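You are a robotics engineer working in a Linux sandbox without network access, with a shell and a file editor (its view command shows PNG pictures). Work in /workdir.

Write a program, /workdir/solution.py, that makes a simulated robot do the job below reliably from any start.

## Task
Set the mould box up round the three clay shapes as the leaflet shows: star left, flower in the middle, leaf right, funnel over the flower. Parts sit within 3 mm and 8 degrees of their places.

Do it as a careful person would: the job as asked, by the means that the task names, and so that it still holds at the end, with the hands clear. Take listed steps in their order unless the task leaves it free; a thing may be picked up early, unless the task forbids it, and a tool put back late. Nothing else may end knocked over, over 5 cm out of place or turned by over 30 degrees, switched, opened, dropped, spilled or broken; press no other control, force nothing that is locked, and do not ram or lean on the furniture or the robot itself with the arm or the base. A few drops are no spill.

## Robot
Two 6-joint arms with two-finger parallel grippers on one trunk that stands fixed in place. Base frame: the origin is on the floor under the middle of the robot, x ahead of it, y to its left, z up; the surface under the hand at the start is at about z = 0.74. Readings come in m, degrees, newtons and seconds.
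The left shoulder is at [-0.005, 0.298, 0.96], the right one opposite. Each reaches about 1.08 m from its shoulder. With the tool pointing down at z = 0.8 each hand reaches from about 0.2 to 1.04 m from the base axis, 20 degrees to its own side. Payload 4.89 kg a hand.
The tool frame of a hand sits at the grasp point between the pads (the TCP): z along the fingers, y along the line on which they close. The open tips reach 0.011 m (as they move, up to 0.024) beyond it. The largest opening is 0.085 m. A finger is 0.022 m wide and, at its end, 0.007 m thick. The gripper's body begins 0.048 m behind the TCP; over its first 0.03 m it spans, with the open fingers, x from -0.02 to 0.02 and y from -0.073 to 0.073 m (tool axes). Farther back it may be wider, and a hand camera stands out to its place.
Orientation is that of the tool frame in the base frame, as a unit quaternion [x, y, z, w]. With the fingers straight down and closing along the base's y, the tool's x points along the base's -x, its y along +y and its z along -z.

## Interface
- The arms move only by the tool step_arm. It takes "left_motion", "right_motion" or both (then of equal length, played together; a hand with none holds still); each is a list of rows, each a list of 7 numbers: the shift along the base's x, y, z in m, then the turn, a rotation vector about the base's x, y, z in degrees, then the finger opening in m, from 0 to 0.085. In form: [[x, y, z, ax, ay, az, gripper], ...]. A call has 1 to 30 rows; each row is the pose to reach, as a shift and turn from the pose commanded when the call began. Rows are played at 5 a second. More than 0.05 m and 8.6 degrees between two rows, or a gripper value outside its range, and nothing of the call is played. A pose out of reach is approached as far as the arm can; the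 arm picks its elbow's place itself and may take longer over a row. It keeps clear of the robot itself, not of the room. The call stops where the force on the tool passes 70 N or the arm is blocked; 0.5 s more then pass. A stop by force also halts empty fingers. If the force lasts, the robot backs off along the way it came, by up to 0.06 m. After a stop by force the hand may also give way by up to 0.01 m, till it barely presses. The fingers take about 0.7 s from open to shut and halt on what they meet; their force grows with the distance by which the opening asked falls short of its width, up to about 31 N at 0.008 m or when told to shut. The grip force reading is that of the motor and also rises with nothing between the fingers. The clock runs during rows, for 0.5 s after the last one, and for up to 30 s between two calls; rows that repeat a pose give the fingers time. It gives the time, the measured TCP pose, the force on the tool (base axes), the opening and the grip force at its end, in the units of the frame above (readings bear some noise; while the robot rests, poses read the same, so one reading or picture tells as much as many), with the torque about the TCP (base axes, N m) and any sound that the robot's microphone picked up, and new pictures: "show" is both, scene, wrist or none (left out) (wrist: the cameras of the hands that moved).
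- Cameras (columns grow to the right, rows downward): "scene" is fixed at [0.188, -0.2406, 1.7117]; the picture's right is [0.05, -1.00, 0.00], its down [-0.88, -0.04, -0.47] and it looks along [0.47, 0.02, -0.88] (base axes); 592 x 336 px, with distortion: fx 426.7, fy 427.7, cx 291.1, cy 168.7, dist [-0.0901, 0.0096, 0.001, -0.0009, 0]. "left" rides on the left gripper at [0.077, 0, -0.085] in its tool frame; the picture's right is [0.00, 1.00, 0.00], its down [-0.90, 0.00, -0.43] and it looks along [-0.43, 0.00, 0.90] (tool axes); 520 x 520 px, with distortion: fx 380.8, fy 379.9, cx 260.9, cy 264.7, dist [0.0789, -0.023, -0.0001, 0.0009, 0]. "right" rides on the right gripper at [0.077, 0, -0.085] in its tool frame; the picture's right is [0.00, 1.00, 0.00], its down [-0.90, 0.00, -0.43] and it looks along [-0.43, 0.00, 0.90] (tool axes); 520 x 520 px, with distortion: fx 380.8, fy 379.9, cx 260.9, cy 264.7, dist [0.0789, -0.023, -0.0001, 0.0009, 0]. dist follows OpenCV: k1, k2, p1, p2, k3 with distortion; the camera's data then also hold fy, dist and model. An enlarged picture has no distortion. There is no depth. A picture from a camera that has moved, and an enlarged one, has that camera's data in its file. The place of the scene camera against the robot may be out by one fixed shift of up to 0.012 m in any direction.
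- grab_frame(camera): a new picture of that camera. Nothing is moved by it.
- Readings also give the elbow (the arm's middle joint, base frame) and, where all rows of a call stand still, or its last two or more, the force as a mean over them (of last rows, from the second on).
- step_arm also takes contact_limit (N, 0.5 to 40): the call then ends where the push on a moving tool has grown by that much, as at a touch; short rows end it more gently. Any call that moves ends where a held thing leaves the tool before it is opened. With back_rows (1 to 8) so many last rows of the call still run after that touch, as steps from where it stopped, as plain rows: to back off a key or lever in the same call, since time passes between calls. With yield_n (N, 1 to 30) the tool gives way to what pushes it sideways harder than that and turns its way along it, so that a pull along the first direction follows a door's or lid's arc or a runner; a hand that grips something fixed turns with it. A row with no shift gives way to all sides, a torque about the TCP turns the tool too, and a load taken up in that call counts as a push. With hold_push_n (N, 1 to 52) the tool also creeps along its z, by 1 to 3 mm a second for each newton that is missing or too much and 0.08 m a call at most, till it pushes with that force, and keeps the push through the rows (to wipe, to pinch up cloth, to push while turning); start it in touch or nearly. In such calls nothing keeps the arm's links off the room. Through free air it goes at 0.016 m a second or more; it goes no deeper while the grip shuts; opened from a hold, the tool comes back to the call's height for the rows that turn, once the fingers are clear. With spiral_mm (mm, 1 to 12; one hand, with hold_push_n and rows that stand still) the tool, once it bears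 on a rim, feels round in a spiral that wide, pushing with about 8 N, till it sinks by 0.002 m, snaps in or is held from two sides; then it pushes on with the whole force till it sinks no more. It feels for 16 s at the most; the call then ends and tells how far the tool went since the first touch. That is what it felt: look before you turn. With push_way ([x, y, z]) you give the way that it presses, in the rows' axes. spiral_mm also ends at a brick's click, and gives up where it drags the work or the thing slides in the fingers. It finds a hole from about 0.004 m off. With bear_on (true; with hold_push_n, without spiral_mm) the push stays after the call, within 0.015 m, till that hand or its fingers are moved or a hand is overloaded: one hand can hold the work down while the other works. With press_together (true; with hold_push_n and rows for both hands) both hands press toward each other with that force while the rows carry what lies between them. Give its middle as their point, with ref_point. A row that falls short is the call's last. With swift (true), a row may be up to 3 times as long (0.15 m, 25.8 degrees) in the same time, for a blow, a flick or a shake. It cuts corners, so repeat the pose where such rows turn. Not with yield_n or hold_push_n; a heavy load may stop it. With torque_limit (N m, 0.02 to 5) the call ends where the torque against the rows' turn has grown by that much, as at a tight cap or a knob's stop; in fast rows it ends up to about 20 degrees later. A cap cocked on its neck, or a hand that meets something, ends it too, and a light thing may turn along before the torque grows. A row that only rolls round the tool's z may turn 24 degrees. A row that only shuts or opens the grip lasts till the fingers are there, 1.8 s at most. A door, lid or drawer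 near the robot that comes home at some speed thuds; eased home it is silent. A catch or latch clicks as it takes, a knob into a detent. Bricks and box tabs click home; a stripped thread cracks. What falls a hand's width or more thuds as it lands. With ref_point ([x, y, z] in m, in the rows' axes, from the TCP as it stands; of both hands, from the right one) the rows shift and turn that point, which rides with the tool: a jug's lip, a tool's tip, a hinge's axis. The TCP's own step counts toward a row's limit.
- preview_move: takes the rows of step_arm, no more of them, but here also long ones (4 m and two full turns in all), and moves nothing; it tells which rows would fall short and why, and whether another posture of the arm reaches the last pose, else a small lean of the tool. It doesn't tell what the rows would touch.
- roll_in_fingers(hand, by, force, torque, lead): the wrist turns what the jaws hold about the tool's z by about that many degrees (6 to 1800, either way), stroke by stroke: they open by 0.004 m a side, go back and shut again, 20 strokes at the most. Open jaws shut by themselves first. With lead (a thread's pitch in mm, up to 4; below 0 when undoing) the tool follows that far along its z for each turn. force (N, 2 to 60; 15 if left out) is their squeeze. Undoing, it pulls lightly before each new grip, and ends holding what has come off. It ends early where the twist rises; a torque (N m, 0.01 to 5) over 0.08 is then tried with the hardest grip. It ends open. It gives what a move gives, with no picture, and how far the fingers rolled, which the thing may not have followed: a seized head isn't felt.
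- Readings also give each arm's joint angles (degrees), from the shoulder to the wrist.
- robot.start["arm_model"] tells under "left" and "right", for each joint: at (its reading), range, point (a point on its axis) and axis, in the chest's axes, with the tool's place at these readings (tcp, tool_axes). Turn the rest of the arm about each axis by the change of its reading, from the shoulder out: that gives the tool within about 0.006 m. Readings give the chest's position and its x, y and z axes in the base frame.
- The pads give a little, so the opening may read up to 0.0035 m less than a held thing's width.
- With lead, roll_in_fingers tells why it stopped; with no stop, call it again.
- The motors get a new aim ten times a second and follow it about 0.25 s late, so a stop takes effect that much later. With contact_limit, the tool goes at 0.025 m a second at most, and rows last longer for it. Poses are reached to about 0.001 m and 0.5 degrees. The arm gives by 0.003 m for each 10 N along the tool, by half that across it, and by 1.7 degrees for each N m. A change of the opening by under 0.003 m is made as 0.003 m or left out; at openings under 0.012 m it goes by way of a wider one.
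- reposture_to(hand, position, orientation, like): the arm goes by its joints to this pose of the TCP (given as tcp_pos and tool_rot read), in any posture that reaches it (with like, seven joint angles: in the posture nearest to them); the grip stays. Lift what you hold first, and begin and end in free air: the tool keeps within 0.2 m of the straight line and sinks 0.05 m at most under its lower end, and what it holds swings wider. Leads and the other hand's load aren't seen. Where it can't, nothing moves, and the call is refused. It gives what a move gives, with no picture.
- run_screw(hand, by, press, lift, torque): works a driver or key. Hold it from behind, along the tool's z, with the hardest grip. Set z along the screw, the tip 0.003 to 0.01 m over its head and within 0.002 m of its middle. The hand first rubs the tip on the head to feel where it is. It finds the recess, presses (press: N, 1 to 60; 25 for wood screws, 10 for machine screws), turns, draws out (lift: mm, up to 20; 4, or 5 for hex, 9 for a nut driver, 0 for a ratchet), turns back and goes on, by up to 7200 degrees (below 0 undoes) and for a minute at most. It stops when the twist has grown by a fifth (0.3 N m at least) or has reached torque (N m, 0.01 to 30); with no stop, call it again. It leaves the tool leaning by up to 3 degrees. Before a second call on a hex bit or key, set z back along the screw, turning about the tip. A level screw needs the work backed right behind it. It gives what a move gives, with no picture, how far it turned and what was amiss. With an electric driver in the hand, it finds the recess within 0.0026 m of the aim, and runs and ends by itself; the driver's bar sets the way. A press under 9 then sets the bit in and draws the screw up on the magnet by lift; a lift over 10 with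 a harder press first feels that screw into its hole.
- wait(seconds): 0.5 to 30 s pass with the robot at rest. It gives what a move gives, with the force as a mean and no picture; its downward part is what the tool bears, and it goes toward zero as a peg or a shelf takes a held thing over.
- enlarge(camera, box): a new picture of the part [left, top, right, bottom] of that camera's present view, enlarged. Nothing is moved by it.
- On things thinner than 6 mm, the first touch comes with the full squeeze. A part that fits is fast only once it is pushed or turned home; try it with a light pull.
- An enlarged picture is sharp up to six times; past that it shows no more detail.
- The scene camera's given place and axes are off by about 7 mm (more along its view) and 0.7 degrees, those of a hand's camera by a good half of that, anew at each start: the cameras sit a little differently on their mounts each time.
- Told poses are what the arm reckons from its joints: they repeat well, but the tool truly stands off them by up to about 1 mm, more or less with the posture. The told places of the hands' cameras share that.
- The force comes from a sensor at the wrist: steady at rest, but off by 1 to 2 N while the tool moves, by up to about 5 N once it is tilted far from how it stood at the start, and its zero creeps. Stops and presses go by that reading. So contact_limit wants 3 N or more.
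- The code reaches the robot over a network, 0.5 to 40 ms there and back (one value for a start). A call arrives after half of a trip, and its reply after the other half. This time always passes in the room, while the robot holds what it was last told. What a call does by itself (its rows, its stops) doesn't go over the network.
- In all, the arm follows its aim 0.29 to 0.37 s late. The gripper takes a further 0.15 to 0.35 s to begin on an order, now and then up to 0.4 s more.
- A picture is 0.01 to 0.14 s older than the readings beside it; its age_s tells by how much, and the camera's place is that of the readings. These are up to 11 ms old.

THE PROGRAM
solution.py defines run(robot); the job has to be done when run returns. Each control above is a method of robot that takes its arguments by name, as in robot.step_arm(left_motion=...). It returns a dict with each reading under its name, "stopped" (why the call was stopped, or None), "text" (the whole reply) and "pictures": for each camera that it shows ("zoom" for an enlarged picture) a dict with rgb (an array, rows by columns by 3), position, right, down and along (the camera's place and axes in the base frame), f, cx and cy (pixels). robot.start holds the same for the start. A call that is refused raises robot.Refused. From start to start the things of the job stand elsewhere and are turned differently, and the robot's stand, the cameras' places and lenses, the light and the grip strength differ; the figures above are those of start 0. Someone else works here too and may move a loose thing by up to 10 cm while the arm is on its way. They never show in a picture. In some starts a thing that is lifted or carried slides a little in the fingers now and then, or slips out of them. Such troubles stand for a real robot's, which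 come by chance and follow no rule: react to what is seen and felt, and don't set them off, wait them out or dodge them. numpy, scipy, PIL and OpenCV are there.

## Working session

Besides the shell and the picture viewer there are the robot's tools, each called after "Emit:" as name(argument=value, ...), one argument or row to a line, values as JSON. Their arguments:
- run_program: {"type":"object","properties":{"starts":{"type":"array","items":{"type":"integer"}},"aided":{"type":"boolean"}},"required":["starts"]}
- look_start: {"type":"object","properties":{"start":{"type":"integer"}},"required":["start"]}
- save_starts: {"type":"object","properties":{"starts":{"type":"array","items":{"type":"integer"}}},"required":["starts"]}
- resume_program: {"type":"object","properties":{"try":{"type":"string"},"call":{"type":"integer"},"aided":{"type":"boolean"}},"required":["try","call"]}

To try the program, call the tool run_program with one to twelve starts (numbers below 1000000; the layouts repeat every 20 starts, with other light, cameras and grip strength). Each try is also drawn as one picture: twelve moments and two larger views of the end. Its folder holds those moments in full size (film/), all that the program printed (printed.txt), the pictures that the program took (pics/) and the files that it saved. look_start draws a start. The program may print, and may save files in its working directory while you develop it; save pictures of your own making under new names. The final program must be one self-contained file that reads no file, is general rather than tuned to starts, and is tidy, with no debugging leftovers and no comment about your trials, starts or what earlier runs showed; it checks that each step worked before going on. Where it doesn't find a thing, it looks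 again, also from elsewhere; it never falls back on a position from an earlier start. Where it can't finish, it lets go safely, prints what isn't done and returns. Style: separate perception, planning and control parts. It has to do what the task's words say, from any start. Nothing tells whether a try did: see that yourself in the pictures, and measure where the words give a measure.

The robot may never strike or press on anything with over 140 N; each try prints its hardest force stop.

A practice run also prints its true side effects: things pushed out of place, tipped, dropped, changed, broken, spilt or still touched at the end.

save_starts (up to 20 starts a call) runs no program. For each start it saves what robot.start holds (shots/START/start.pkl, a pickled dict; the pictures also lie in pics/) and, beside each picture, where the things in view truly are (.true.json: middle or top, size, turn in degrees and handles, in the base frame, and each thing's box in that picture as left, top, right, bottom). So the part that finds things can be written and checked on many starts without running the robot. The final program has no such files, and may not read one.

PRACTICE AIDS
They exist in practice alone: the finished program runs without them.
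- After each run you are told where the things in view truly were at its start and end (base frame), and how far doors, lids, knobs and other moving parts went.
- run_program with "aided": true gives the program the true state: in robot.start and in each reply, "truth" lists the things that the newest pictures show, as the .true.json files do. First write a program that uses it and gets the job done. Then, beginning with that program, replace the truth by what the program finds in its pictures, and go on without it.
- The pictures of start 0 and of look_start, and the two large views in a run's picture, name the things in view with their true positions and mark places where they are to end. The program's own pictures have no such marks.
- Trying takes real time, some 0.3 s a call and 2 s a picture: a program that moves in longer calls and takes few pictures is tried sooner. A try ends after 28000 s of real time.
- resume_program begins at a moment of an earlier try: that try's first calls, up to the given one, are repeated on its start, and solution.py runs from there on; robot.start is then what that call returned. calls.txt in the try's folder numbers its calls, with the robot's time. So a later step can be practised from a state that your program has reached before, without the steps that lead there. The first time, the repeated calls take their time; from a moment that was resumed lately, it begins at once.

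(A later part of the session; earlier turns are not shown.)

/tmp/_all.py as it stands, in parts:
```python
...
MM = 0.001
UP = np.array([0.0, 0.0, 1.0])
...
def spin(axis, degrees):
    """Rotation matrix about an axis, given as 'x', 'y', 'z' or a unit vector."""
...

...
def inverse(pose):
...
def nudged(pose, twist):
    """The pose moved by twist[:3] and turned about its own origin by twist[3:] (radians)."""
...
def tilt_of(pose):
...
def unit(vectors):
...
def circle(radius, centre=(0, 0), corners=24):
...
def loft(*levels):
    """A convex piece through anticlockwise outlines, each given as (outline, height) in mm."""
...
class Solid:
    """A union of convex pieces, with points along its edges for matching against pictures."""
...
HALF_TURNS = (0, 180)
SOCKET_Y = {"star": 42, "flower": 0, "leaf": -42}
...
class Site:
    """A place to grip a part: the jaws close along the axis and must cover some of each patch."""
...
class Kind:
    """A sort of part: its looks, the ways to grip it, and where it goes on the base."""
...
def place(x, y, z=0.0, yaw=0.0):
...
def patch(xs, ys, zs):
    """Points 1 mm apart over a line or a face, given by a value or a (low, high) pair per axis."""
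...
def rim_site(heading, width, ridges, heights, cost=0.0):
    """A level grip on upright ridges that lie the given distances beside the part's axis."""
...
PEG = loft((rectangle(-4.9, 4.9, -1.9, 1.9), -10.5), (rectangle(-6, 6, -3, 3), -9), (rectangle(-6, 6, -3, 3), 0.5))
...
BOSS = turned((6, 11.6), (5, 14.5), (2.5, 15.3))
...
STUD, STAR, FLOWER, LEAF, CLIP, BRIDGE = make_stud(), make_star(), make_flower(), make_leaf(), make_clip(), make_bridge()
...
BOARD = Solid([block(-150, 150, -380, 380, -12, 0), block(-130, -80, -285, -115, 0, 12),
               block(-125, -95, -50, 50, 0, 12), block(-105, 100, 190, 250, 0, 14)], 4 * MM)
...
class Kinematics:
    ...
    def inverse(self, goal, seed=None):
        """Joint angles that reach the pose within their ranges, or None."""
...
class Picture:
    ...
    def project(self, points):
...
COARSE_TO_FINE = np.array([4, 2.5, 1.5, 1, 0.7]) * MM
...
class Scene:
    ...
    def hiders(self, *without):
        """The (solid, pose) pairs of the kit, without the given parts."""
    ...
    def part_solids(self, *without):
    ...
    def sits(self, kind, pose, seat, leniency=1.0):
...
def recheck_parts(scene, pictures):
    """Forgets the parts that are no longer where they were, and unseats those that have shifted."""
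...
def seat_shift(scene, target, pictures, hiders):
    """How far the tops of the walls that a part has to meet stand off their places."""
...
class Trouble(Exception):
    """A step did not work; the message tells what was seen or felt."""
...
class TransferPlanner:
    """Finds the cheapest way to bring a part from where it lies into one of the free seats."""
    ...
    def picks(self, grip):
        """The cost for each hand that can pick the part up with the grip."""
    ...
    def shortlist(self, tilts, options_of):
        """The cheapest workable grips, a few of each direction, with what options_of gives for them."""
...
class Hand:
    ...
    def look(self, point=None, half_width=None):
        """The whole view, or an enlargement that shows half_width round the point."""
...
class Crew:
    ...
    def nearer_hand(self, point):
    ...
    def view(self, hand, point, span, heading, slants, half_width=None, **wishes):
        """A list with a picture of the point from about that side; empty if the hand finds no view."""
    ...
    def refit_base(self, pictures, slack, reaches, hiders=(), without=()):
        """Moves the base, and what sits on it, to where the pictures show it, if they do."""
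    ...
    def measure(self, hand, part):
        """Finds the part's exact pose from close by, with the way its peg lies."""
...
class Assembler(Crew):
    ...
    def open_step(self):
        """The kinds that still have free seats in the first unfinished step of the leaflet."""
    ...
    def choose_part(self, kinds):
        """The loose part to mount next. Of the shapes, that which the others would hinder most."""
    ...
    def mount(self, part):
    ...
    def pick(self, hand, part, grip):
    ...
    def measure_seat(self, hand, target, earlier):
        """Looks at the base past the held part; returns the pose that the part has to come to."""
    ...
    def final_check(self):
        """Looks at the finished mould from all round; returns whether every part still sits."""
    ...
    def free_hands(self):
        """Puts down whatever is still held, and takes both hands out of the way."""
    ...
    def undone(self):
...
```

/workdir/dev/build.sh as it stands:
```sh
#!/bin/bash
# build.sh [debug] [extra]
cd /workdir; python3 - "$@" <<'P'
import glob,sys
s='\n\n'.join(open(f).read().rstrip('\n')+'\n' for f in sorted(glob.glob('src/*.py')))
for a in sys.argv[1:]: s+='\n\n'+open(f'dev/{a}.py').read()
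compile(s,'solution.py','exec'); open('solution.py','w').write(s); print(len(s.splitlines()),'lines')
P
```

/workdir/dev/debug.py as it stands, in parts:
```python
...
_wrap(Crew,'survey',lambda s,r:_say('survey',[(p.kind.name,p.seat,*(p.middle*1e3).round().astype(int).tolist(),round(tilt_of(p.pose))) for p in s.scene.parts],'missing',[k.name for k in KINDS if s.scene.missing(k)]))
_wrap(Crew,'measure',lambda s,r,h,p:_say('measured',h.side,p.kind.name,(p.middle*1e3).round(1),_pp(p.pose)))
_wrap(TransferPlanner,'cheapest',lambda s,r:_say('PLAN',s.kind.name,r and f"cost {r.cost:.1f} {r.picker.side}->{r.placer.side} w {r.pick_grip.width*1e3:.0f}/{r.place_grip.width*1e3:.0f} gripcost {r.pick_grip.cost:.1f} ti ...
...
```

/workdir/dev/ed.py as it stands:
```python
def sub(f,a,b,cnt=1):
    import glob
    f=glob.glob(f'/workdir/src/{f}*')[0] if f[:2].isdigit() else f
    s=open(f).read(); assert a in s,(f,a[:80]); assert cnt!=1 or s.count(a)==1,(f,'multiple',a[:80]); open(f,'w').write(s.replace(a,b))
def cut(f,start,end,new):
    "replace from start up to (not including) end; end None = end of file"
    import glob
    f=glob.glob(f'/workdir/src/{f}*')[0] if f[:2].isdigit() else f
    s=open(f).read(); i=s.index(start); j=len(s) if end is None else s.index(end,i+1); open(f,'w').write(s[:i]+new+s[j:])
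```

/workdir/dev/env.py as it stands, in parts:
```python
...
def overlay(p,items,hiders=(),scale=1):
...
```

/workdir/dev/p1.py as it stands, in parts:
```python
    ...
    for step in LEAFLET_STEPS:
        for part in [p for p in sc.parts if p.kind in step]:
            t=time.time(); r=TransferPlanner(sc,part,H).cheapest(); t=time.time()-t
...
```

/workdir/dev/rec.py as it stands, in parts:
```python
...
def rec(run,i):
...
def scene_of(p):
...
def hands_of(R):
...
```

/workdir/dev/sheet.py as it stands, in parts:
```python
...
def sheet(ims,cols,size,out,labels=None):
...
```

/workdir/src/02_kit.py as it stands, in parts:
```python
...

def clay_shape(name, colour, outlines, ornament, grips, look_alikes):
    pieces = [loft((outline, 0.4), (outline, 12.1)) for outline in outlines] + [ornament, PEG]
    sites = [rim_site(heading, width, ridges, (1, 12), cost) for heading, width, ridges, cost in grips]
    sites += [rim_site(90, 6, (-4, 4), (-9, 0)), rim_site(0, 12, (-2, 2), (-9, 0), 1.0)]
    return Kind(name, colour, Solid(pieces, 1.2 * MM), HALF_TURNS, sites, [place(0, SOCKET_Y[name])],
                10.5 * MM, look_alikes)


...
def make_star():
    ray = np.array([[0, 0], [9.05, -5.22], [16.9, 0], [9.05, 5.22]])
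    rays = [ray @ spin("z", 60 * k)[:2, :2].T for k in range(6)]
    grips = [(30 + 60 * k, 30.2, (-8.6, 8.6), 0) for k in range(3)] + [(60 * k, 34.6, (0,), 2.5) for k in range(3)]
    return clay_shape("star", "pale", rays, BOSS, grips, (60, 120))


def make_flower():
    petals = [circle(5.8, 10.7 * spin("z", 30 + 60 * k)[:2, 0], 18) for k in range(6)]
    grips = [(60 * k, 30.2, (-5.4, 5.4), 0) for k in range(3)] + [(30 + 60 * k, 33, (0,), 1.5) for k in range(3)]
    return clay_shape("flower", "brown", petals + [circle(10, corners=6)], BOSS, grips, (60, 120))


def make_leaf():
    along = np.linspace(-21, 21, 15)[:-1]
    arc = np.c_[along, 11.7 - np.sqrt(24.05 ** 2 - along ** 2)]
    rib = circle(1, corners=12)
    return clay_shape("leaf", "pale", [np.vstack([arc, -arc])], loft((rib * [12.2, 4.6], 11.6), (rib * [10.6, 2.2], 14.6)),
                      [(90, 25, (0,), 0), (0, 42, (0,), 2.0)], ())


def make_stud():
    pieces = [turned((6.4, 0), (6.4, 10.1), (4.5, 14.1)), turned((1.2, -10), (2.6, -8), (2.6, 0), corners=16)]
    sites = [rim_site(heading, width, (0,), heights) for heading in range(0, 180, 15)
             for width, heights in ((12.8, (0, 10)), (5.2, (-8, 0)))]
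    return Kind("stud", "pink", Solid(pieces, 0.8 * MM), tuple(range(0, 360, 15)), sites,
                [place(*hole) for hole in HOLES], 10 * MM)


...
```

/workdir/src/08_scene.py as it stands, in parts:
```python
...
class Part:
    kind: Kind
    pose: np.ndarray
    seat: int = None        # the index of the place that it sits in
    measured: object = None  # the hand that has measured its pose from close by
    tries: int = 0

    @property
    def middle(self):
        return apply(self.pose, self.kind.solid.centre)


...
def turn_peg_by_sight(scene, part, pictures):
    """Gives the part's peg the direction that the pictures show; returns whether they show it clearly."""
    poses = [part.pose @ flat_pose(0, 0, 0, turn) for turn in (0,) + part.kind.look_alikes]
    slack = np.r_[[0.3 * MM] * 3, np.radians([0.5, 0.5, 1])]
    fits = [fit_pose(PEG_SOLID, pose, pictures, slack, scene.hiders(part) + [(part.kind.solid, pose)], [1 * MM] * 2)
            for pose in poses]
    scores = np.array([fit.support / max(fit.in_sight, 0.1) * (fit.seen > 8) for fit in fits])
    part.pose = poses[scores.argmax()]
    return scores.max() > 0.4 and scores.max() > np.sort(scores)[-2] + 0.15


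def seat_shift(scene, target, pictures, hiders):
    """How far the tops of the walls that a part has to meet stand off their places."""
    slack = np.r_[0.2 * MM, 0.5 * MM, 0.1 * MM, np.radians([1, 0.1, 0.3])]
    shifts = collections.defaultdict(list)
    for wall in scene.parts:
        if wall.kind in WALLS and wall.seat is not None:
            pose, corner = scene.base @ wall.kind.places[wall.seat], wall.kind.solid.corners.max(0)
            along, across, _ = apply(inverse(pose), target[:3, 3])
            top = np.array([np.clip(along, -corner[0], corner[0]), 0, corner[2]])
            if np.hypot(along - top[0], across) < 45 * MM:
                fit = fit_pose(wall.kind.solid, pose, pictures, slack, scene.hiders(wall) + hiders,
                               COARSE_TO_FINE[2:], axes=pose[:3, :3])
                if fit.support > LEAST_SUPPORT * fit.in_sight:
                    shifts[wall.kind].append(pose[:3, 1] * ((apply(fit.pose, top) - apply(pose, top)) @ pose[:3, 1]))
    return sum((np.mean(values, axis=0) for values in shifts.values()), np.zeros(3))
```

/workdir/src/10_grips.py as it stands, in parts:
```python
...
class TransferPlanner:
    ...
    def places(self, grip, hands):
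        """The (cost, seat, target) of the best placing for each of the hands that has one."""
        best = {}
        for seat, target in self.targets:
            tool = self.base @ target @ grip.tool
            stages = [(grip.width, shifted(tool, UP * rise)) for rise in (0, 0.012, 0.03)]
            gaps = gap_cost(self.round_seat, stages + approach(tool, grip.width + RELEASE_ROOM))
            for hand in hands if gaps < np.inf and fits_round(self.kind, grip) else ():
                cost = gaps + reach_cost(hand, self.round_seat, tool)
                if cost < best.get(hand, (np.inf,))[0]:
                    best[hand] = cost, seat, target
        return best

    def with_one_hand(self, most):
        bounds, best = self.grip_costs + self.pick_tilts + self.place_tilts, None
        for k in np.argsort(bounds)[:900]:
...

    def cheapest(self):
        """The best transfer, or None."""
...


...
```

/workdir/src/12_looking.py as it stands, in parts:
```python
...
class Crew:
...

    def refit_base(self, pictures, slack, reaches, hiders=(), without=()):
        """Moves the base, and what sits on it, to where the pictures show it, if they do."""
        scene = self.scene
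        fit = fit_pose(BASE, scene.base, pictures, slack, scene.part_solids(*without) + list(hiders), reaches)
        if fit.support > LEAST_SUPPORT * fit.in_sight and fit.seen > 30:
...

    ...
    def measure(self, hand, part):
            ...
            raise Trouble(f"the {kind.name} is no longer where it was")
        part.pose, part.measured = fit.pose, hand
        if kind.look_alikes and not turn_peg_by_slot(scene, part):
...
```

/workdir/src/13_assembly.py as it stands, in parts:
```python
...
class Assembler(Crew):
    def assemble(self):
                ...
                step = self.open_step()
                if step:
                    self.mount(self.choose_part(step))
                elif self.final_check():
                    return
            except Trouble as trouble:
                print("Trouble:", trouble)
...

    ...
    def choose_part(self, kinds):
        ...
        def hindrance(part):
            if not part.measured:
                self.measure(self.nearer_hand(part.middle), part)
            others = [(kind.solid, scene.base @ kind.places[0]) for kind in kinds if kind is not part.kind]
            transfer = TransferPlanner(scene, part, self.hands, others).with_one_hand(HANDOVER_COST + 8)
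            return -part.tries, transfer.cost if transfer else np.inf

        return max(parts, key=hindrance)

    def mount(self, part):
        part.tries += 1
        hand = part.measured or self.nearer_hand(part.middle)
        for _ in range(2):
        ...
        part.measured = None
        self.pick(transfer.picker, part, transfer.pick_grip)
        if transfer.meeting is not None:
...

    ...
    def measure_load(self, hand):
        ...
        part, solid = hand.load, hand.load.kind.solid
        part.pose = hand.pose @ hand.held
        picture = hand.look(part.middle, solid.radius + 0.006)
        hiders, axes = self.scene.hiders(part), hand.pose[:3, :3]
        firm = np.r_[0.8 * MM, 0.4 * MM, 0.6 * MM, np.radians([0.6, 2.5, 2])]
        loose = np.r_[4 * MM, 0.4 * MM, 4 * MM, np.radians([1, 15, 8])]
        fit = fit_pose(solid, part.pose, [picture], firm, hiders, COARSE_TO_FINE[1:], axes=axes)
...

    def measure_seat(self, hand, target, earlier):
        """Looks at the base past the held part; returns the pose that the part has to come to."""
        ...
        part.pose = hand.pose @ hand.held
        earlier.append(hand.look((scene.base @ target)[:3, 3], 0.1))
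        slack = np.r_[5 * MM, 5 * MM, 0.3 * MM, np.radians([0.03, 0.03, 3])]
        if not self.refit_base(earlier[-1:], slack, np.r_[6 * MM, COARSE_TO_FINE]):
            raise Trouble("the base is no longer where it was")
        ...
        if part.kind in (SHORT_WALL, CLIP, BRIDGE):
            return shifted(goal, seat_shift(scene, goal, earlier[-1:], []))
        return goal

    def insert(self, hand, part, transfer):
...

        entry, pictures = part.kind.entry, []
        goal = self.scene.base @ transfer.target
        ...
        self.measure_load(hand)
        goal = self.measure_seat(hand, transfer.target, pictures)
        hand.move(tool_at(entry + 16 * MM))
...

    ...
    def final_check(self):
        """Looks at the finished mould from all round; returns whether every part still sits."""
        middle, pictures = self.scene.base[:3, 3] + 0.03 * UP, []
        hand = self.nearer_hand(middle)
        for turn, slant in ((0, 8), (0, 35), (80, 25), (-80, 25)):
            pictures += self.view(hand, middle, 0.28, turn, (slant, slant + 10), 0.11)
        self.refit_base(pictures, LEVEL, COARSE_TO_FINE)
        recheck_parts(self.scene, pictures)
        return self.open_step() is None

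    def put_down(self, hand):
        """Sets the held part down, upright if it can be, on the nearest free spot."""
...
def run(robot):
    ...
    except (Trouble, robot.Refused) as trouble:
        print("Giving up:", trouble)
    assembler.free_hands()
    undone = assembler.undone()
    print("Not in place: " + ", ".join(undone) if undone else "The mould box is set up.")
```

View /workdir/dev/a.png

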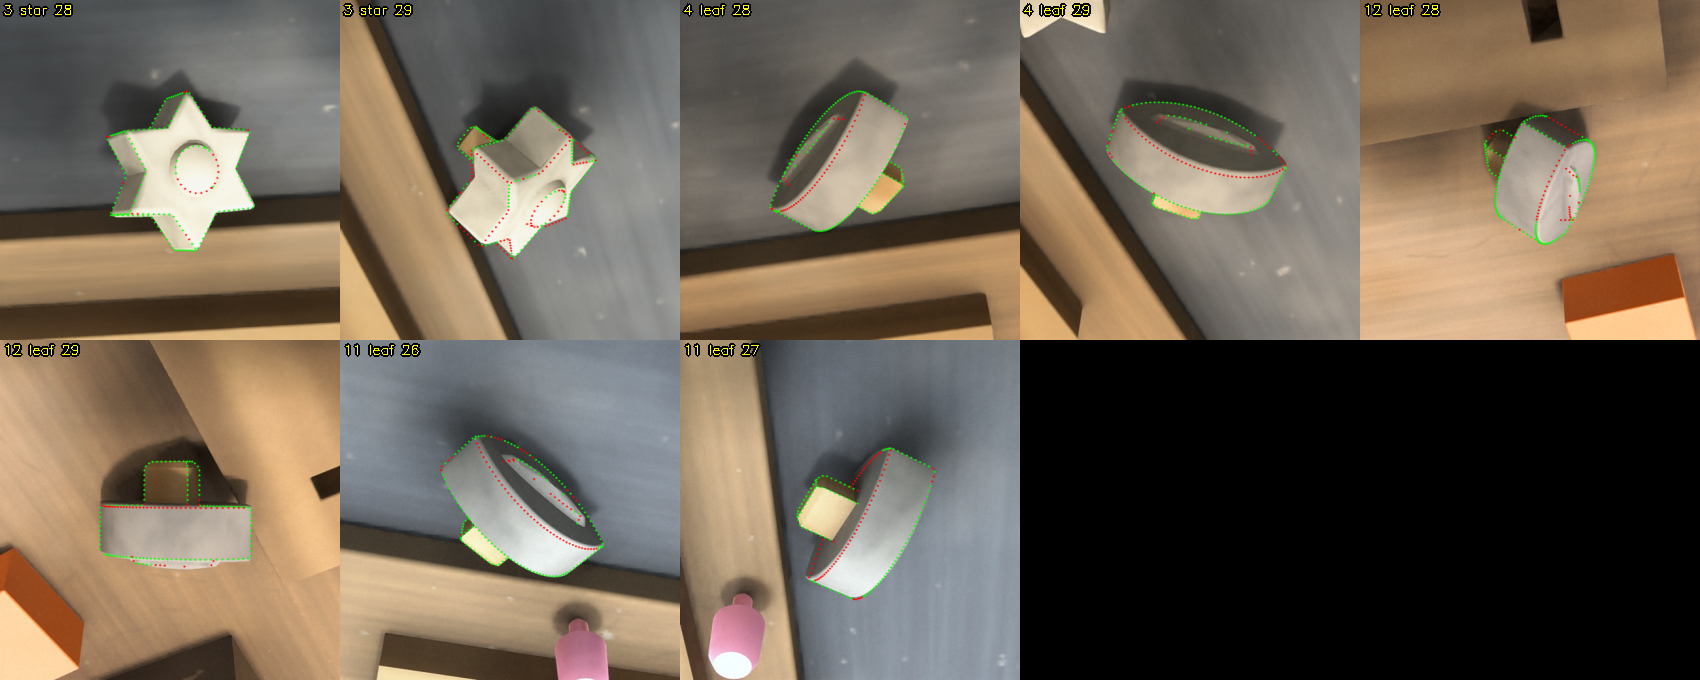

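```bash
cd /workdir/dev; python3 - <<'E'
from ed import *
cut('02','def clay_shape','BOSS =','''def face_site(heading, radii, sides):
    """A grip on a shape's top and bottom, out at its rim."""
    frame = spin("z", heading)
    return Site(UP, 12.5, [patch(radii, side, 6.25) @ frame.T for side in sides], 0.3)


def clay_shape(name, colour, outlines, ornament, sites, look_alikes):
    pieces = [loft((outline, 0.4), (outline, 12.1)) for outline in outlines] + [ornament, PEG]
    on_peg = [rim_site(90, 6, (-4, 4), (-9, 0)), rim_site(0, 12, (-2, 2), (-9, 0), 1.0)]
    return Kind(name, colour, Solid(pieces, 1.2 * MM), HALF_TURNS, sites + on_peg, [place(0, SOCKET_Y[name])],
                10.5 * MM, look_alikes)


RIM = (1, 12)
''')
cut('02','''    grips = [(30 + 60 * k, 30.2, (-8.6''','def make_flower','''    sites = [rim_site(30 + 60 * k, 30.2, (-8.6, 8.6), RIM) for k in range(3)]
    sites += [rim_site(60 * k, 34.6, (0,), RIM, 2.5) for k in range(3)]
    sites += [face_site(60 * k, (10, 16), (0,)) for k in range(6)]
    return clay_shape("star", "pale", rays, BOSS, sites, (60, 120))


''')
cut('02','''    grips = [(60 * k, 30.2, (-5.4''','def make_leaf','''    sites = [rim_site(60 * k, 30.2, (-5.4, 5.4), RIM) for k in range(3)]
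    sites += [rim_site(30 + 60 * k, 33, (0,), RIM, 1.5) for k in range(3)]
    sites += [face_site(60 * k, (9, 15), (-5, 5)) for k in range(6)]
    return clay_shape("flower", "brown", petals + [circle(10, corners=6)], BOSS, sites, (60, 120))


''')
cut('02','''    rib = circle(1''','def make_stud','''    rib = loft((circle(1, corners=12) * [12.2, 4.6], 11.6), (circle(1, corners=12) * [10.6, 2.2], 14.6))
    sites = [rim_site(90, 25, (0,), RIM), rim_site(0, 42, (0,), RIM, 2.0)]
    sites += [face_site(heading, (7, 12), (-3, 3)) for heading in (90, 270)]
    sites += [face_site(heading, (14, 20), (0,)) for heading in (0, 180)]
    return clay_shape("leaf", "pale", [np.vstack([arc, -arc])], rib, sites, ())


''')
E
sed -i 's/for part in \[p for p in sc.parts if p.kind in step\]/for part in [p for p in sc.parts if p.kind in step and p.seat is None and (p.kind in SHAPES or not os.environ.get("SH"))]/' p1.py
SH=1 python3 p1.py 010 0 1 2 3 6 9 > o1.txt 2>&1 &  SH=1 python3 p1.py 010 4 8 10 11 12 > o2.txt 2>&1; wait; cat o1.txt o2.txt; for i in 0 1 2 3 4 6 7 8 9 10 11 12; do echo -n "$i: "; grep -E "fit [0-9]+ peg|measured .*(star|flower)" ../runs/010_start$i/log.txt | sed -E 's/.*peg pics (\[[^]]*\]) sup ([0-9.\/]+) (n[0-9]+).*/\2\3/; s/.*measured [a-z]+ ([a-z]+).* (t[0-9]+).*/<\1 \2>;/' | tr '\n' ' '; echo; done
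```

```text
== start 0
flower     t 34  0.5s cost 3.2 r w30/30 gc1.5/1.5 tilt 19/15
== start 1
star       t 36  0.3s cost 3.2 l w30/30 gc0.9/0.9 tilt 36/0
leaf       t180  3.3s cost 7.6 l>r w6/42 gc0.1/2.2 tilt 0/0
== start 2
flower     t180  2.7s cost 5.6 r>l w6/30 gc0.1/0.2 tilt 0/0
leaf       t179  2.9s cost 7.6 r>l w6/42 gc0.1/2.2 tilt 1/0
star       t 37  0.3s cost 3.8 r w30/30 gc1.5/1.5 tilt 25/15
== start 3
leaf       t  6  0.3s cost 2.6 r w42/42 gc2.2/2.2 tilt 6/0
star       t 44  0.4s cost 4.5 r w30/30 gc1.2/1.2 tilt 44/0
== start 6
star       t 37  0.2s cost 4.4 r w30/30 gc1.2/1.2 tilt 37/0
leaf       t180  3.0s cost 7.6 l>r w6/42 gc0.1/2.2 tilt 0/0
== start 9
leaf       t 31  2.0s None
== start 4
leaf       t 87  2.9s cost 7.9 l>r w12/42 gc0.3/2.2 tilt 5/0
== start 8
leaf       t  1  0.4s cost 2.8 r w42/42 gc2.6/2.6 tilt 1/0
== start 10
flower     t180  2.7s cost 5.5 l>r w6/30 gc0.1/0.2 tilt 0/0
== start 11
leaf       t 88  3.0s cost 7.8 r>l w12/42 gc0.3/2.2 tilt 4/0
star       t180  2.9s cost 5.7 r>l w6/30 gc0.1/0.4 tilt 0/0
== start 12
leaf       t 57  2.1s cost 10.9 r>l w12/42 gc0.6/2.2 tilt 33/0
0: 0.46/0.49n38 0.24/0.42n34 0.25/0.54n44 <flower t33>; 0.07/0.14n17 0.11/0.13n10 0.03/0.09n8 <star t0>; 
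1: <flower t0>; 0.26/0.29n21 0.12/0.21n18 0.00/0.02n1 <star t35>; 
2: 0.84/1.00n188 0.25/1.00n196 0.37/1.00n180 <flower t179>; 0.73/0.97n77 0.34/0.63n46 0.29/0.80n66 <star t37>; 
3: 0.00/0.01n1 0.03/0.03n2 0.00/0.00n0 0.15/0.30n36 0.10/0.33n39 0.20/0.24n30 <flower t0>; 0.40/0.44n35 0.13/0.32n25 0.19/0.52n46 <star t43>; 
4: 0.03/0.03n2 0.01/0.01n1 0.00/0.00n0 0.11/0.20n26 0.10/0.34n40 0.25/0.30n35 <flower t0>; 0.14/0.18n15 0.06/0.11n9 0.04/0.04n4 <star t0>; 
6: 0.02/0.03n2 0.00/0.00n0 0.03/0.04n3 0.08/0.20n26 0.12/0.27n34 0.31/0.33n38 <flower t0>; 0.10/0.10n8 0.01/0.04n2 0.12/0.13n13 <star t36>; 
7: 0.01/0.01n1 0.01/0.01n1 0.00/0.01n1 0.16/0.34n40 0.26/0.32n38 0.11/0.23n28 <flower t0>; <star t0>; 
8: <flower t0>; 0.07/0.09n8 0.14/0.16n14 0.00/0.00n0 <star t0>; 
9: 0.00/0.00n0 0.03/0.03n2 0.02/0.03n2 0.23/0.32n38 0.12/0.24n28 0.03/0.16n21 <flower t0>; <star t0>; 
10: 0.85/1.00n186 0.22/1.00n200 0.25/1.00n189 <flower t180>; 0.09/0.10n9 0.06/0.12n10 0.12/0.27n28 <star t0>; 
11: 0.03/0.03n2 0.00/0.00n0 0.01/0.01n1 0.11/0.30n31 0.14/0.33n39 0.08/0.10n14 <flower t0>; 0.95/1.00n194 0.32/1.00n177 0.22/1.00n171 <star t179>; 
12: 0.01/0.03n2 0.00/0.00n0 0.00/0.03n2 0.07/0.20n25 0.15/0.19n23 0.09/0.23n28 <flower t0>; 0.00/0.00n0 0.13/0.13n11 0.12/0.18n15 <star t0>; 
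```

```bash
cd /workdir/dev; cat > s4.py <<'E'
from rec import *
ims=[];lab=[]
for i,n in((9,'leaf'),):
    R=rec('010',i); sc=scene_of(R['P'][-1]); part=[p for p in sc.parts if p.kind.name==n][0]
    print(i,n,(inverse(sc.board)@part.pose)[:3]*[1,1,1,1e3],[(p.kind.name,((p.middle-part.middle)*1e3).round()) for p in sc.parts if 0<np.linalg.norm(p.middle-part.middle)<.07])
    ps=[p for p in R['P'] if p.o['where'].endswith('measure') and np.linalg.norm(p.project(part.middle)-p.size/2)<80]
    for p in ps[:3]: ims.append(overlay(p,[(part.kind.solid,part.pose),(BOARD,sc.board)],scale=.7)); lab.append(f'{i} {n} {p.n}')
    for p in R['P'][14:18:3]: ims.append(overlay(p,[(BOARD,sc.board)],scale=.7)); lab.append(p.n)
    T=TransferPlanner(sc,part,hands_of(R)); ok=np.flatnonzero(np.isfinite(T.pick_tilts)); print(len(ok),collections.Counter(round(T.grips[k].width*1e3) for k in ok))
    print(collections.Counter(round(T.grips[k].width*1e3) for k in ok if T.picks(T.grips[k])))
sheet(ims,4,430,'a.png',lab)
E
python3 s4.py
```

```text
9 leaf [[   0.851   -0.099   -0.515 -163.473]
 [   0.079    0.995   -0.06  -169.998]
 [   0.519    0.01     0.855   -0.897]] [('star', array([ 60., -30.,  14.]))]
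467 Counter({25: 400, 6: 67})
Counter({25: 304})
```

View /workdir/dev/a.png

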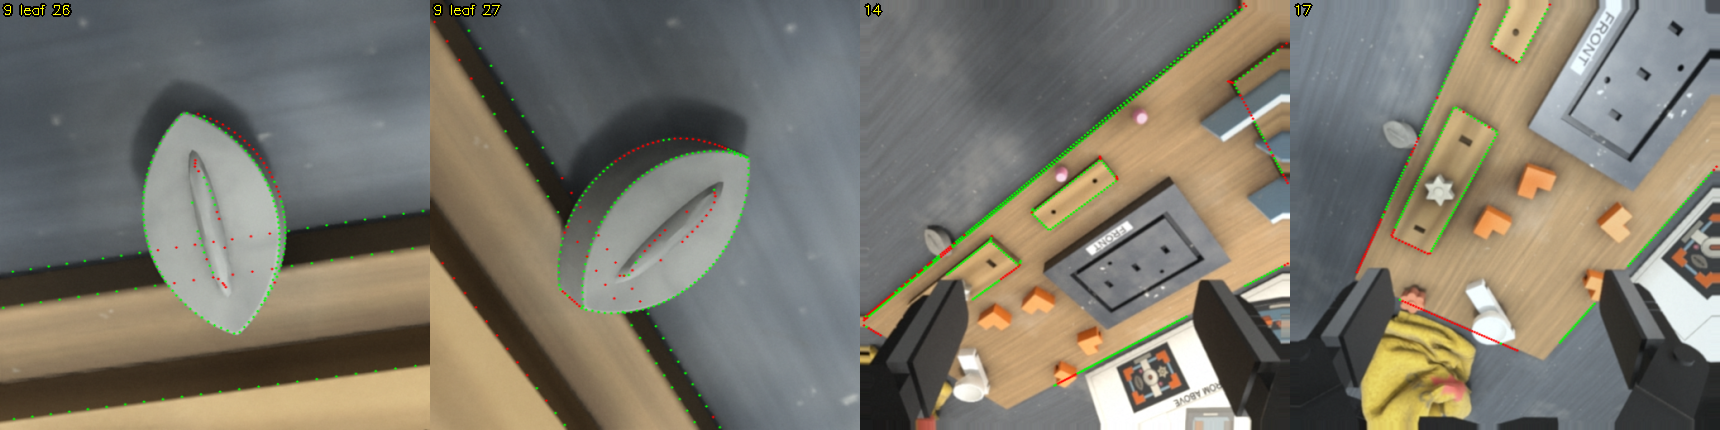

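```bash
cd /workdir/dev; python3 - <<'E'
from ed import *
sub('08',"    measured: object = None  # the hand that has measured its pose from close by\n","    measured: bool = False  # whether its pose was found from close by\n")
sub('08','''    scores = np.array([fit.support / max(fit.in_sight, 0.1) * (fit.seen > 8) for fit in fits])
    part.pose = poses[scores.argmax()]
    return scores.max() > 0.4 and scores.max() > np.sort(scores)[-2] + 0.15
''','''    scores = np.array([(fit.support + 0.03) / (fit.in_sight + 0.08) for fit in fits])
    part.pose = poses[scores.argmax()]
    return fits[scores.argmax()].seen > 24 and scores.max() > max(0.6, np.sort(scores)[-2] + 0.2)
''')
sub('08','def seat_shift(scene, target, pictures, hiders):','def seat_shift(scene, target, pictures):')
sub('08','''scene.hiders(wall) + hiders,
                               COARSE_TO_FINE[2:], axes=pose[:3, :3])''','''scene.hiders(wall), COARSE_TO_FINE[2:],
                               axes=pose[:3, :3])''')
sub('12','def refit_base(self, pictures, slack, reaches, hiders=(), without=()):','def refit_base(self, pictures, slack, reaches):')
sub('12','scene.part_solids(*without) + list(hiders), reaches)','scene.part_solids(), reaches)')
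sub('12','part.pose, part.measured = fit.pose, hand','part.pose, part.measured = fit.pose, True')
sub('10','''                if cost < best.get(hand, (np.inf,))[0]:
                    best[hand] = cost, seat, target
''','''                if cost < best.get(hand, (np.inf,))[0]:
                    best[hand] = cost, seat, target
            hands = [hand for hand in hands if best.get(hand, (np.inf,))[0] > 0.2]
            if not hands:
                break
''')
sub('10','''    def cheapest(self):''','''    def any_pick(self):
        """The best hand and grip to pick the part up with, whatever comes after."""
        picks = [(bound + cost, hand, grip) for bound, grip, costs in self.shortlist(self.pick_tilts, self.picks)
                 for hand, cost in costs.items()]
        if not picks:
            raise Trouble(f"the fingers find no room round the {self.kind.name}")
        return min(picks, key=lambda pick: pick[0])[1:]

    def cheapest(self):''')
sub('13','''            return -part.tries, transfer.cost if transfer else np.inf
''','''            return -(part.tries // 2), transfer.cost if transfer else np.inf, part.kind is LEAF
''')
cut('13','''        hand = part.measured or self.nearer''','''        self.pick(transfer.picker''','''        if not part.measured:
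            self.measure(self.nearer_hand(part.middle), part)
        part.measured = False
        planner = TransferPlanner(self.scene, part, self.hands)
        transfer = planner.cheapest()
        if transfer is None:
            hand, grip = planner.any_pick()
            self.pick(hand, part, grip)
            raise Trouble(f"no grip brings the {part.kind.name} from there into its place")
''')
sub('13','def measure_seat(self, hand, target, earlier):','def measure_seat(self, hand, target):')
sub('13','        earlier.append(hand.look((scene.base @ target)[:3, 3], 0.1))\n','        pictures = [hand.look((scene.base @ target)[:3, 3], 0.1)]\n')
sub('13','self.refit_base(earlier[-1:], slack','self.refit_base(pictures, slack')
sub('13','seat_shift(scene, goal, earlier[-1:], [])','seat_shift(scene, goal, pictures)')
sub('13','entry, pictures = part.kind.entry, []','entry = part.kind.entry')
sub('13','transfer.target, pictures)','transfer.target)',-1)
sub('13','''        recheck_parts(self.scene, pictures)
        return self.open_step() is None
''','''        recheck_parts(self.scene, pictures)
        if self.open_step():
            raise Trouble("out of place again: " + ", ".join(self.undone()))
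''')
sub('13','''"""Looks at the finished mould from all round; returns whether every part still sits."""''','''"""Looks at the finished mould from all round, to see that every part still sits."""''')
sub('13','''        hand = self.nearer_hand(middle)
        for turn, slant in ((0, 8), (0, 35), (80, 25), (-80, 25)):
            pictures += self.view(hand, middle''','''        for turn, slant in ((0, 35), (80, 25), (-80, 25), (0, 8)):
            pictures += self.view(self.right, middle''')
sub('13','''                if step:
                    self.mount(self.choose_part(step))
                elif self.final_check():
                    return
''','''                if not step:
                    return self.final_check()
                self.mount(self.choose_part(step))
''')
sub('13','''        print("Giving up:", trouble)
    assembler.free_hands()
''','''        print("Giving up:", trouble)
        assembler.free_hands()
''')
sub('13','''        pose = hand.pose @ hand.held
        below =''','''        pose = hand.pose @ hand.held
        upright = nudged(pose, np.r_[0, 0, 0, unit(np.cross(pose[:3, 2], UP)) * np.radians(tilt_of(pose))])
        if tilt_of(upright @ inverse(hand.held)) > 180 - 45:
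            pose = upright
        below =''')
E
sed -i "s/_wrap(Crew,'measure',/_wrap(Crew,'measure',/" debug.py; ./build.sh debug
```

```text
2108 lines
```

Emit:
run_program(
  starts=[5,8,10],
  aided=true,
)

```text
start 5: the program ran to its end; ended at 1435 s after 686 calls; force stops 0; side effects: none; picture: runs/011_start5/film.png
truly, at the start (base frame, m): cream clay star middle [0.513, -0.23, 0.765], turned -90.0 degrees; brown clay flower middle [0.565, -0.38, 0.763], turned -151.0 degrees; grey clay leaf middle [0.513, -0.17, 0.765], turned -90.0 degrees; pink key stud middle [0.487, -0.136, 0.764], turned 102.0 degrees; pink key stud middle [0.461, -0.075, 0.752], turned 25.0 degrees; long blue wall middle [0.533, 0.19, 0.781], turned -90.0 degrees; long blue wall middle [0.643, 0.19, 0.781], turned -90.0 degrees; short blue wall middle [0.698, 0.19, 0.781], turned -90.0 degrees; short blue wall middle [0.588, 0.19, 0.781], turned -90.0 degrees; orange corner clip middle [0.734, -0.229, 0.761], turned 86.0 degrees; orange corner clip middle [0.59, -0.223, 0.761], turned -169.0 degrees; orange corner clip middle [0.749, 0.079, 0.761], turned -114.0 degrees; orange corner clip middle [0.665, -0.204, 0.761], turned -153.0 degrees; white funnel bridge middle [0.653, -0.332, 0.773], turned 149.0 degrees; yellow t-shirt middle [0.617, -0.525, 0.775], its own corners (two of the hem, then the upper outer ends) [[0.536, -0.52, 0.742], [0.612, -0.502, 0.741], [0.633, -0.623, 0.741], [0.556, -0.452, 0.743]], the middle of its top edge [0.709, -0.578, 0.742], 17% lying open; black mould base middle [0.628, -0.03, 0.763], turned -90.0 degrees
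truly, at the end (base frame, m): cream clay star middle [0.628, 0.012, 0.775], turned -90.0 degrees; brown clay flower middle [0.628, -0.03, 0.775], turned -90.0 degrees; grey clay leaf middle [0.628, -0.072, 0.775], turned 90.0 degrees; pink key stud middle [0.654, -0.009, 0.776], turned 122.0 degrees; pink key stud middle [0.602, -0.051, 0.776], turned 73.0 degrees; long blue wall middle [0.669, -0.03, 0.788], turned -90.0 degrees; long blue wall middle [0.587, -0.03, 0.788], turned -90.0 degrees; short blue wall middle [0.628, -0.098, 0.788], turned -180.0 degrees; short blue wall middle [0.628, 0.038, 0.788], turned -180.0 degrees; orange corner clip middle [0.734, -0.229, 0.761], turned 86.0 degrees; orange corner clip middle [0.595, -0.091, 0.811], turned 0.0 degrees; orange corner clip middle [0.749, 0.079, 0.761], turned -114.0 degrees; orange corner clip middle [0.665, -0.204, 0.761], turned -153.0 degrees; white funnel bridge middle [0.653, -0.332, 0.773], turned 149.0 degrees; yellow t-shirt middle [0.617, -0.525, 0.775], its own corners (two of the hem, then the upper outer ends) [[0.536, -0.52, 0.742], [0.612, -0.502, 0.741], [0.633, -0.623, 0.741], [0.556, -0.452, 0.743]], the middle of its top edge [0.709, -0.578, 0.742], 17% lying open
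The stud is in place.
The stud is in place.
Trouble: no clear path for the right hand to [ 0.59 -0.27  0.83]
The leaf is in place.
The star is in place.
The flower is in place.
The long wall is in place.
The long wall is in place.
The short wall is in place.
The short wall is in place.
The clip is in place.
Trouble: no clear path for the right hand to [ 0.65 -0.2   0.82]
Trouble: the fingers find no room round the leaf
Trouble: the fingers find no room round the leaf
Trouble: the fingers find no room round the leaf
Trouble: the fingers find no room round the leaf
Trouble: the fingers find no room round the leaf
Trouble: the fingers find no room round the leaf
Trouble: the fingers find no room round the leaf
Trouble: the fingers find no room round the leaf
Trouble: the fingers find no room round the leaf
Trouble: the fingers find no room round the leaf
Trouble: the fingers find no room round the leaf
Trouble: the fingers find no room round the leaf
Trouble: the fingers find no room round the leaf
Giving up: the fingers find no room round the leaf
Not in place: 1 x leaf, 1 x long wall, 3 x clip, 1 x bridge

start 8: the program ran to its end; ended at 798 s after 429 calls; force stops 0; side effects: none; picture: runs/011_start8/film.png
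truly, at the start (base frame, m): cream clay star middle [0.538, -0.312, 0.751], turned 6.0 degrees; brown clay flower middle [0.613, -0.34, 0.765], turned -90.0 degrees; grey clay leaf middle [0.54, -0.219, 0.751], turned -69.0 degrees; pink key stud middle [0.612, -0.137, 0.764], turned -23.0 degrees; pink key stud middle [0.653, -0.268, 0.764], turned 41.0 degrees; long blue wall middle [0.633, 0.14, 0.781], turned -90.0 degrees; long blue wall middle [0.743, 0.14, 0.781], turned -90.0 degrees; short blue wall middle [0.798, 0.14, 0.781], turned -90.0 degrees; short blue wall middle [0.688, 0.14, 0.781], turned -90.0 degrees; orange corner clip middle [0.822, -0.212, 0.761], turned -33.0 degrees; orange corner clip middle [0.699, -0.216, 0.761], turned -175.0 degrees; orange corner clip middle [0.845, -0.071, 0.761], turned -23.0 degrees; orange corner clip middle [0.756, -0.278, 0.761], turned 158.0 degrees; white funnel bridge middle [0.742, -0.404, 0.773], turned -141.0 degrees; yellow t-shirt middle [0.717, -0.575, 0.775], its own corners (two of the hem, then the upper outer ends) [[0.637, -0.57, 0.742], [0.712, -0.552, 0.741], [0.734, -0.673, 0.741], [0.657, -0.502, 0.743]], the middle of its top edge [0.809, -0.627, 0.742], 17% lying open; black mould base middle [0.728, -0.08, 0.763], turned -90.0 degrees
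truly, at the end (base frame, m): cream clay star middle [0.728, -0.038, 0.775], turned -90.0 degrees; brown clay flower middle [0.728, -0.08, 0.775], turned -90.0 degrees; grey clay leaf middle [0.729, -0.122, 0.775], turned 90.0 degrees; pink key stud middle [0.703, -0.102, 0.776], turned 55.0 degrees; pink key stud middle [0.755, -0.059, 0.776], turned 82.0 degrees; long blue wall middle [0.769, -0.08, 0.788], turned -90.0 degrees; long blue wall middle [0.688, -0.08, 0.788], turned -90.0 degrees; short blue wall middle [0.729, -0.148, 0.788], turned -180.0 degrees; short blue wall middle [0.728, -0.012, 0.788], turned -180.0 degrees; orange corner clip middle [0.762, -0.14, 0.811], turned 90.0 degrees; orange corner clip middle [0.695, -0.141, 0.811], turned 0.0 degrees; orange corner clip middle [0.696, -0.02, 0.811], turned -90.0 degrees; orange corner clip middle [0.761, -0.02, 0.811], turned -179.0 degrees; white funnel bridge middle [0.729, -0.08, 0.827], turned -90.0 degrees; black mould base middle [0.728, -0.08, 0.763], turned -90.0 degrees; mould parts board middle [0.718, -0.08, 0.753], turned -90.0 degrees
The stud is in place.
The stud is in place.
The leaf is in place.
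The flower is in place.
The star is in place.
The long wall is in place.
The long wall is in place.
The short wall is in place.
The short wall is in place.
The clip is in place.
The clip is in place.
The clip is in place.
The clip is in place.
The bridge is in place.
The mould box is set up.

start 10: the program ran to its end; ended at 913 s after 459 calls; force stops 0; side effects: none; picture: runs/011_start10/film.png
truly, at the start (base frame, m): cream clay star middle [0.47, -0.214, 0.751], turned 0.0 degrees; brown clay flower middle [0.475, -0.286, 0.751], turned -10.0 degrees; grey clay leaf middle [0.563, -0.1, 0.763], turned 110.0 degrees; pink key stud middle [0.474, -0.168, 0.752], turned 142.0 degrees; pink key stud middle [0.466, -0.13, 0.752], turned 32.0 degrees; long blue wall middle [0.583, 0.19, 0.781], turned -90.0 degrees; long blue wall middle [0.693, 0.19, 0.781], turned -90.0 degrees; short blue wall middle [0.748, 0.19, 0.781], turned -90.0 degrees; short blue wall middle [0.638, 0.19, 0.781], turned -90.0 degrees; orange corner clip middle [0.637, -0.209, 0.761], turned 60.0 degrees; orange corner clip middle [0.801, -0.104, 0.761], turned -88.0 degrees; orange corner clip middle [0.79, 0.157, 0.761], turned 77.0 degrees; orange corner clip middle [0.773, -0.17, 0.761], turned 92.0 degrees; white funnel bridge middle [0.781, -0.333, 0.773], turned -52.0 degrees; yellow t-shirt middle [0.667, -0.525, 0.775], its own corners (two of the hem, then the upper outer ends) [[0.587, -0.52, 0.742], [0.662, -0.502, 0.741], [0.684, -0.623, 0.741], [0.606, -0.452, 0.743]], the middle of its top edge [0.759, -0.577, 0.742], 17% lying open; black mould base middle [0.678, -0.03, 0.763], turned -90.0 degrees
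truly, at the end (base frame, m): cream clay star middle [0.677, 0.011, 0.775], turned 90.0 degrees; brown clay flower middle [0.677, -0.031, 0.775], turned 90.0 degrees; grey clay leaf middle [0.678, -0.073, 0.775], turned 90.0 degrees; pink key stud middle [0.704, -0.01, 0.776], turned -117.0 degrees; pink key stud middle [0.651, -0.052, 0.776], turned 161.0 degrees; long blue wall middle [0.718, -0.031, 0.788], turned -90.0 degrees; long blue wall middle [0.637, -0.031, 0.788], turned -90.0 degrees; short blue wall middle [0.678, -0.099, 0.788], turned 180.0 degrees; short blue wall middle [0.677, 0.037, 0.788], turned -180.0 degrees; orange corner clip middle [0.645, -0.092, 0.811], turned 0.0 degrees; orange corner clip middle [0.644, 0.029, 0.811], turned -90.0 degrees; orange corner clip middle [0.711, -0.091, 0.811], turned 90.0 degrees; orange corner clip middle [0.71, 0.03, 0.811], turned -180.0 degrees; white funnel bridge middle [0.677, -0.031, 0.827], turned -90.0 degrees; black mould base middle [0.678, -0.031, 0.763], turned -90.0 degrees; mould parts board middle [0.668, -0.03, 0.753], turned -90.0 degrees
The stud is in place.
The stud is in place.
The flower is in place.
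The leaf is in place.
The star is in place.
The long wall is in place.
The long wall is in place.
The short wall is in place.
The short wall is in place.
The clip is in place.
The clip is in place.
The clip is in place.
The clip is in place.
The bridge is in place.
The mould box is set up.
```

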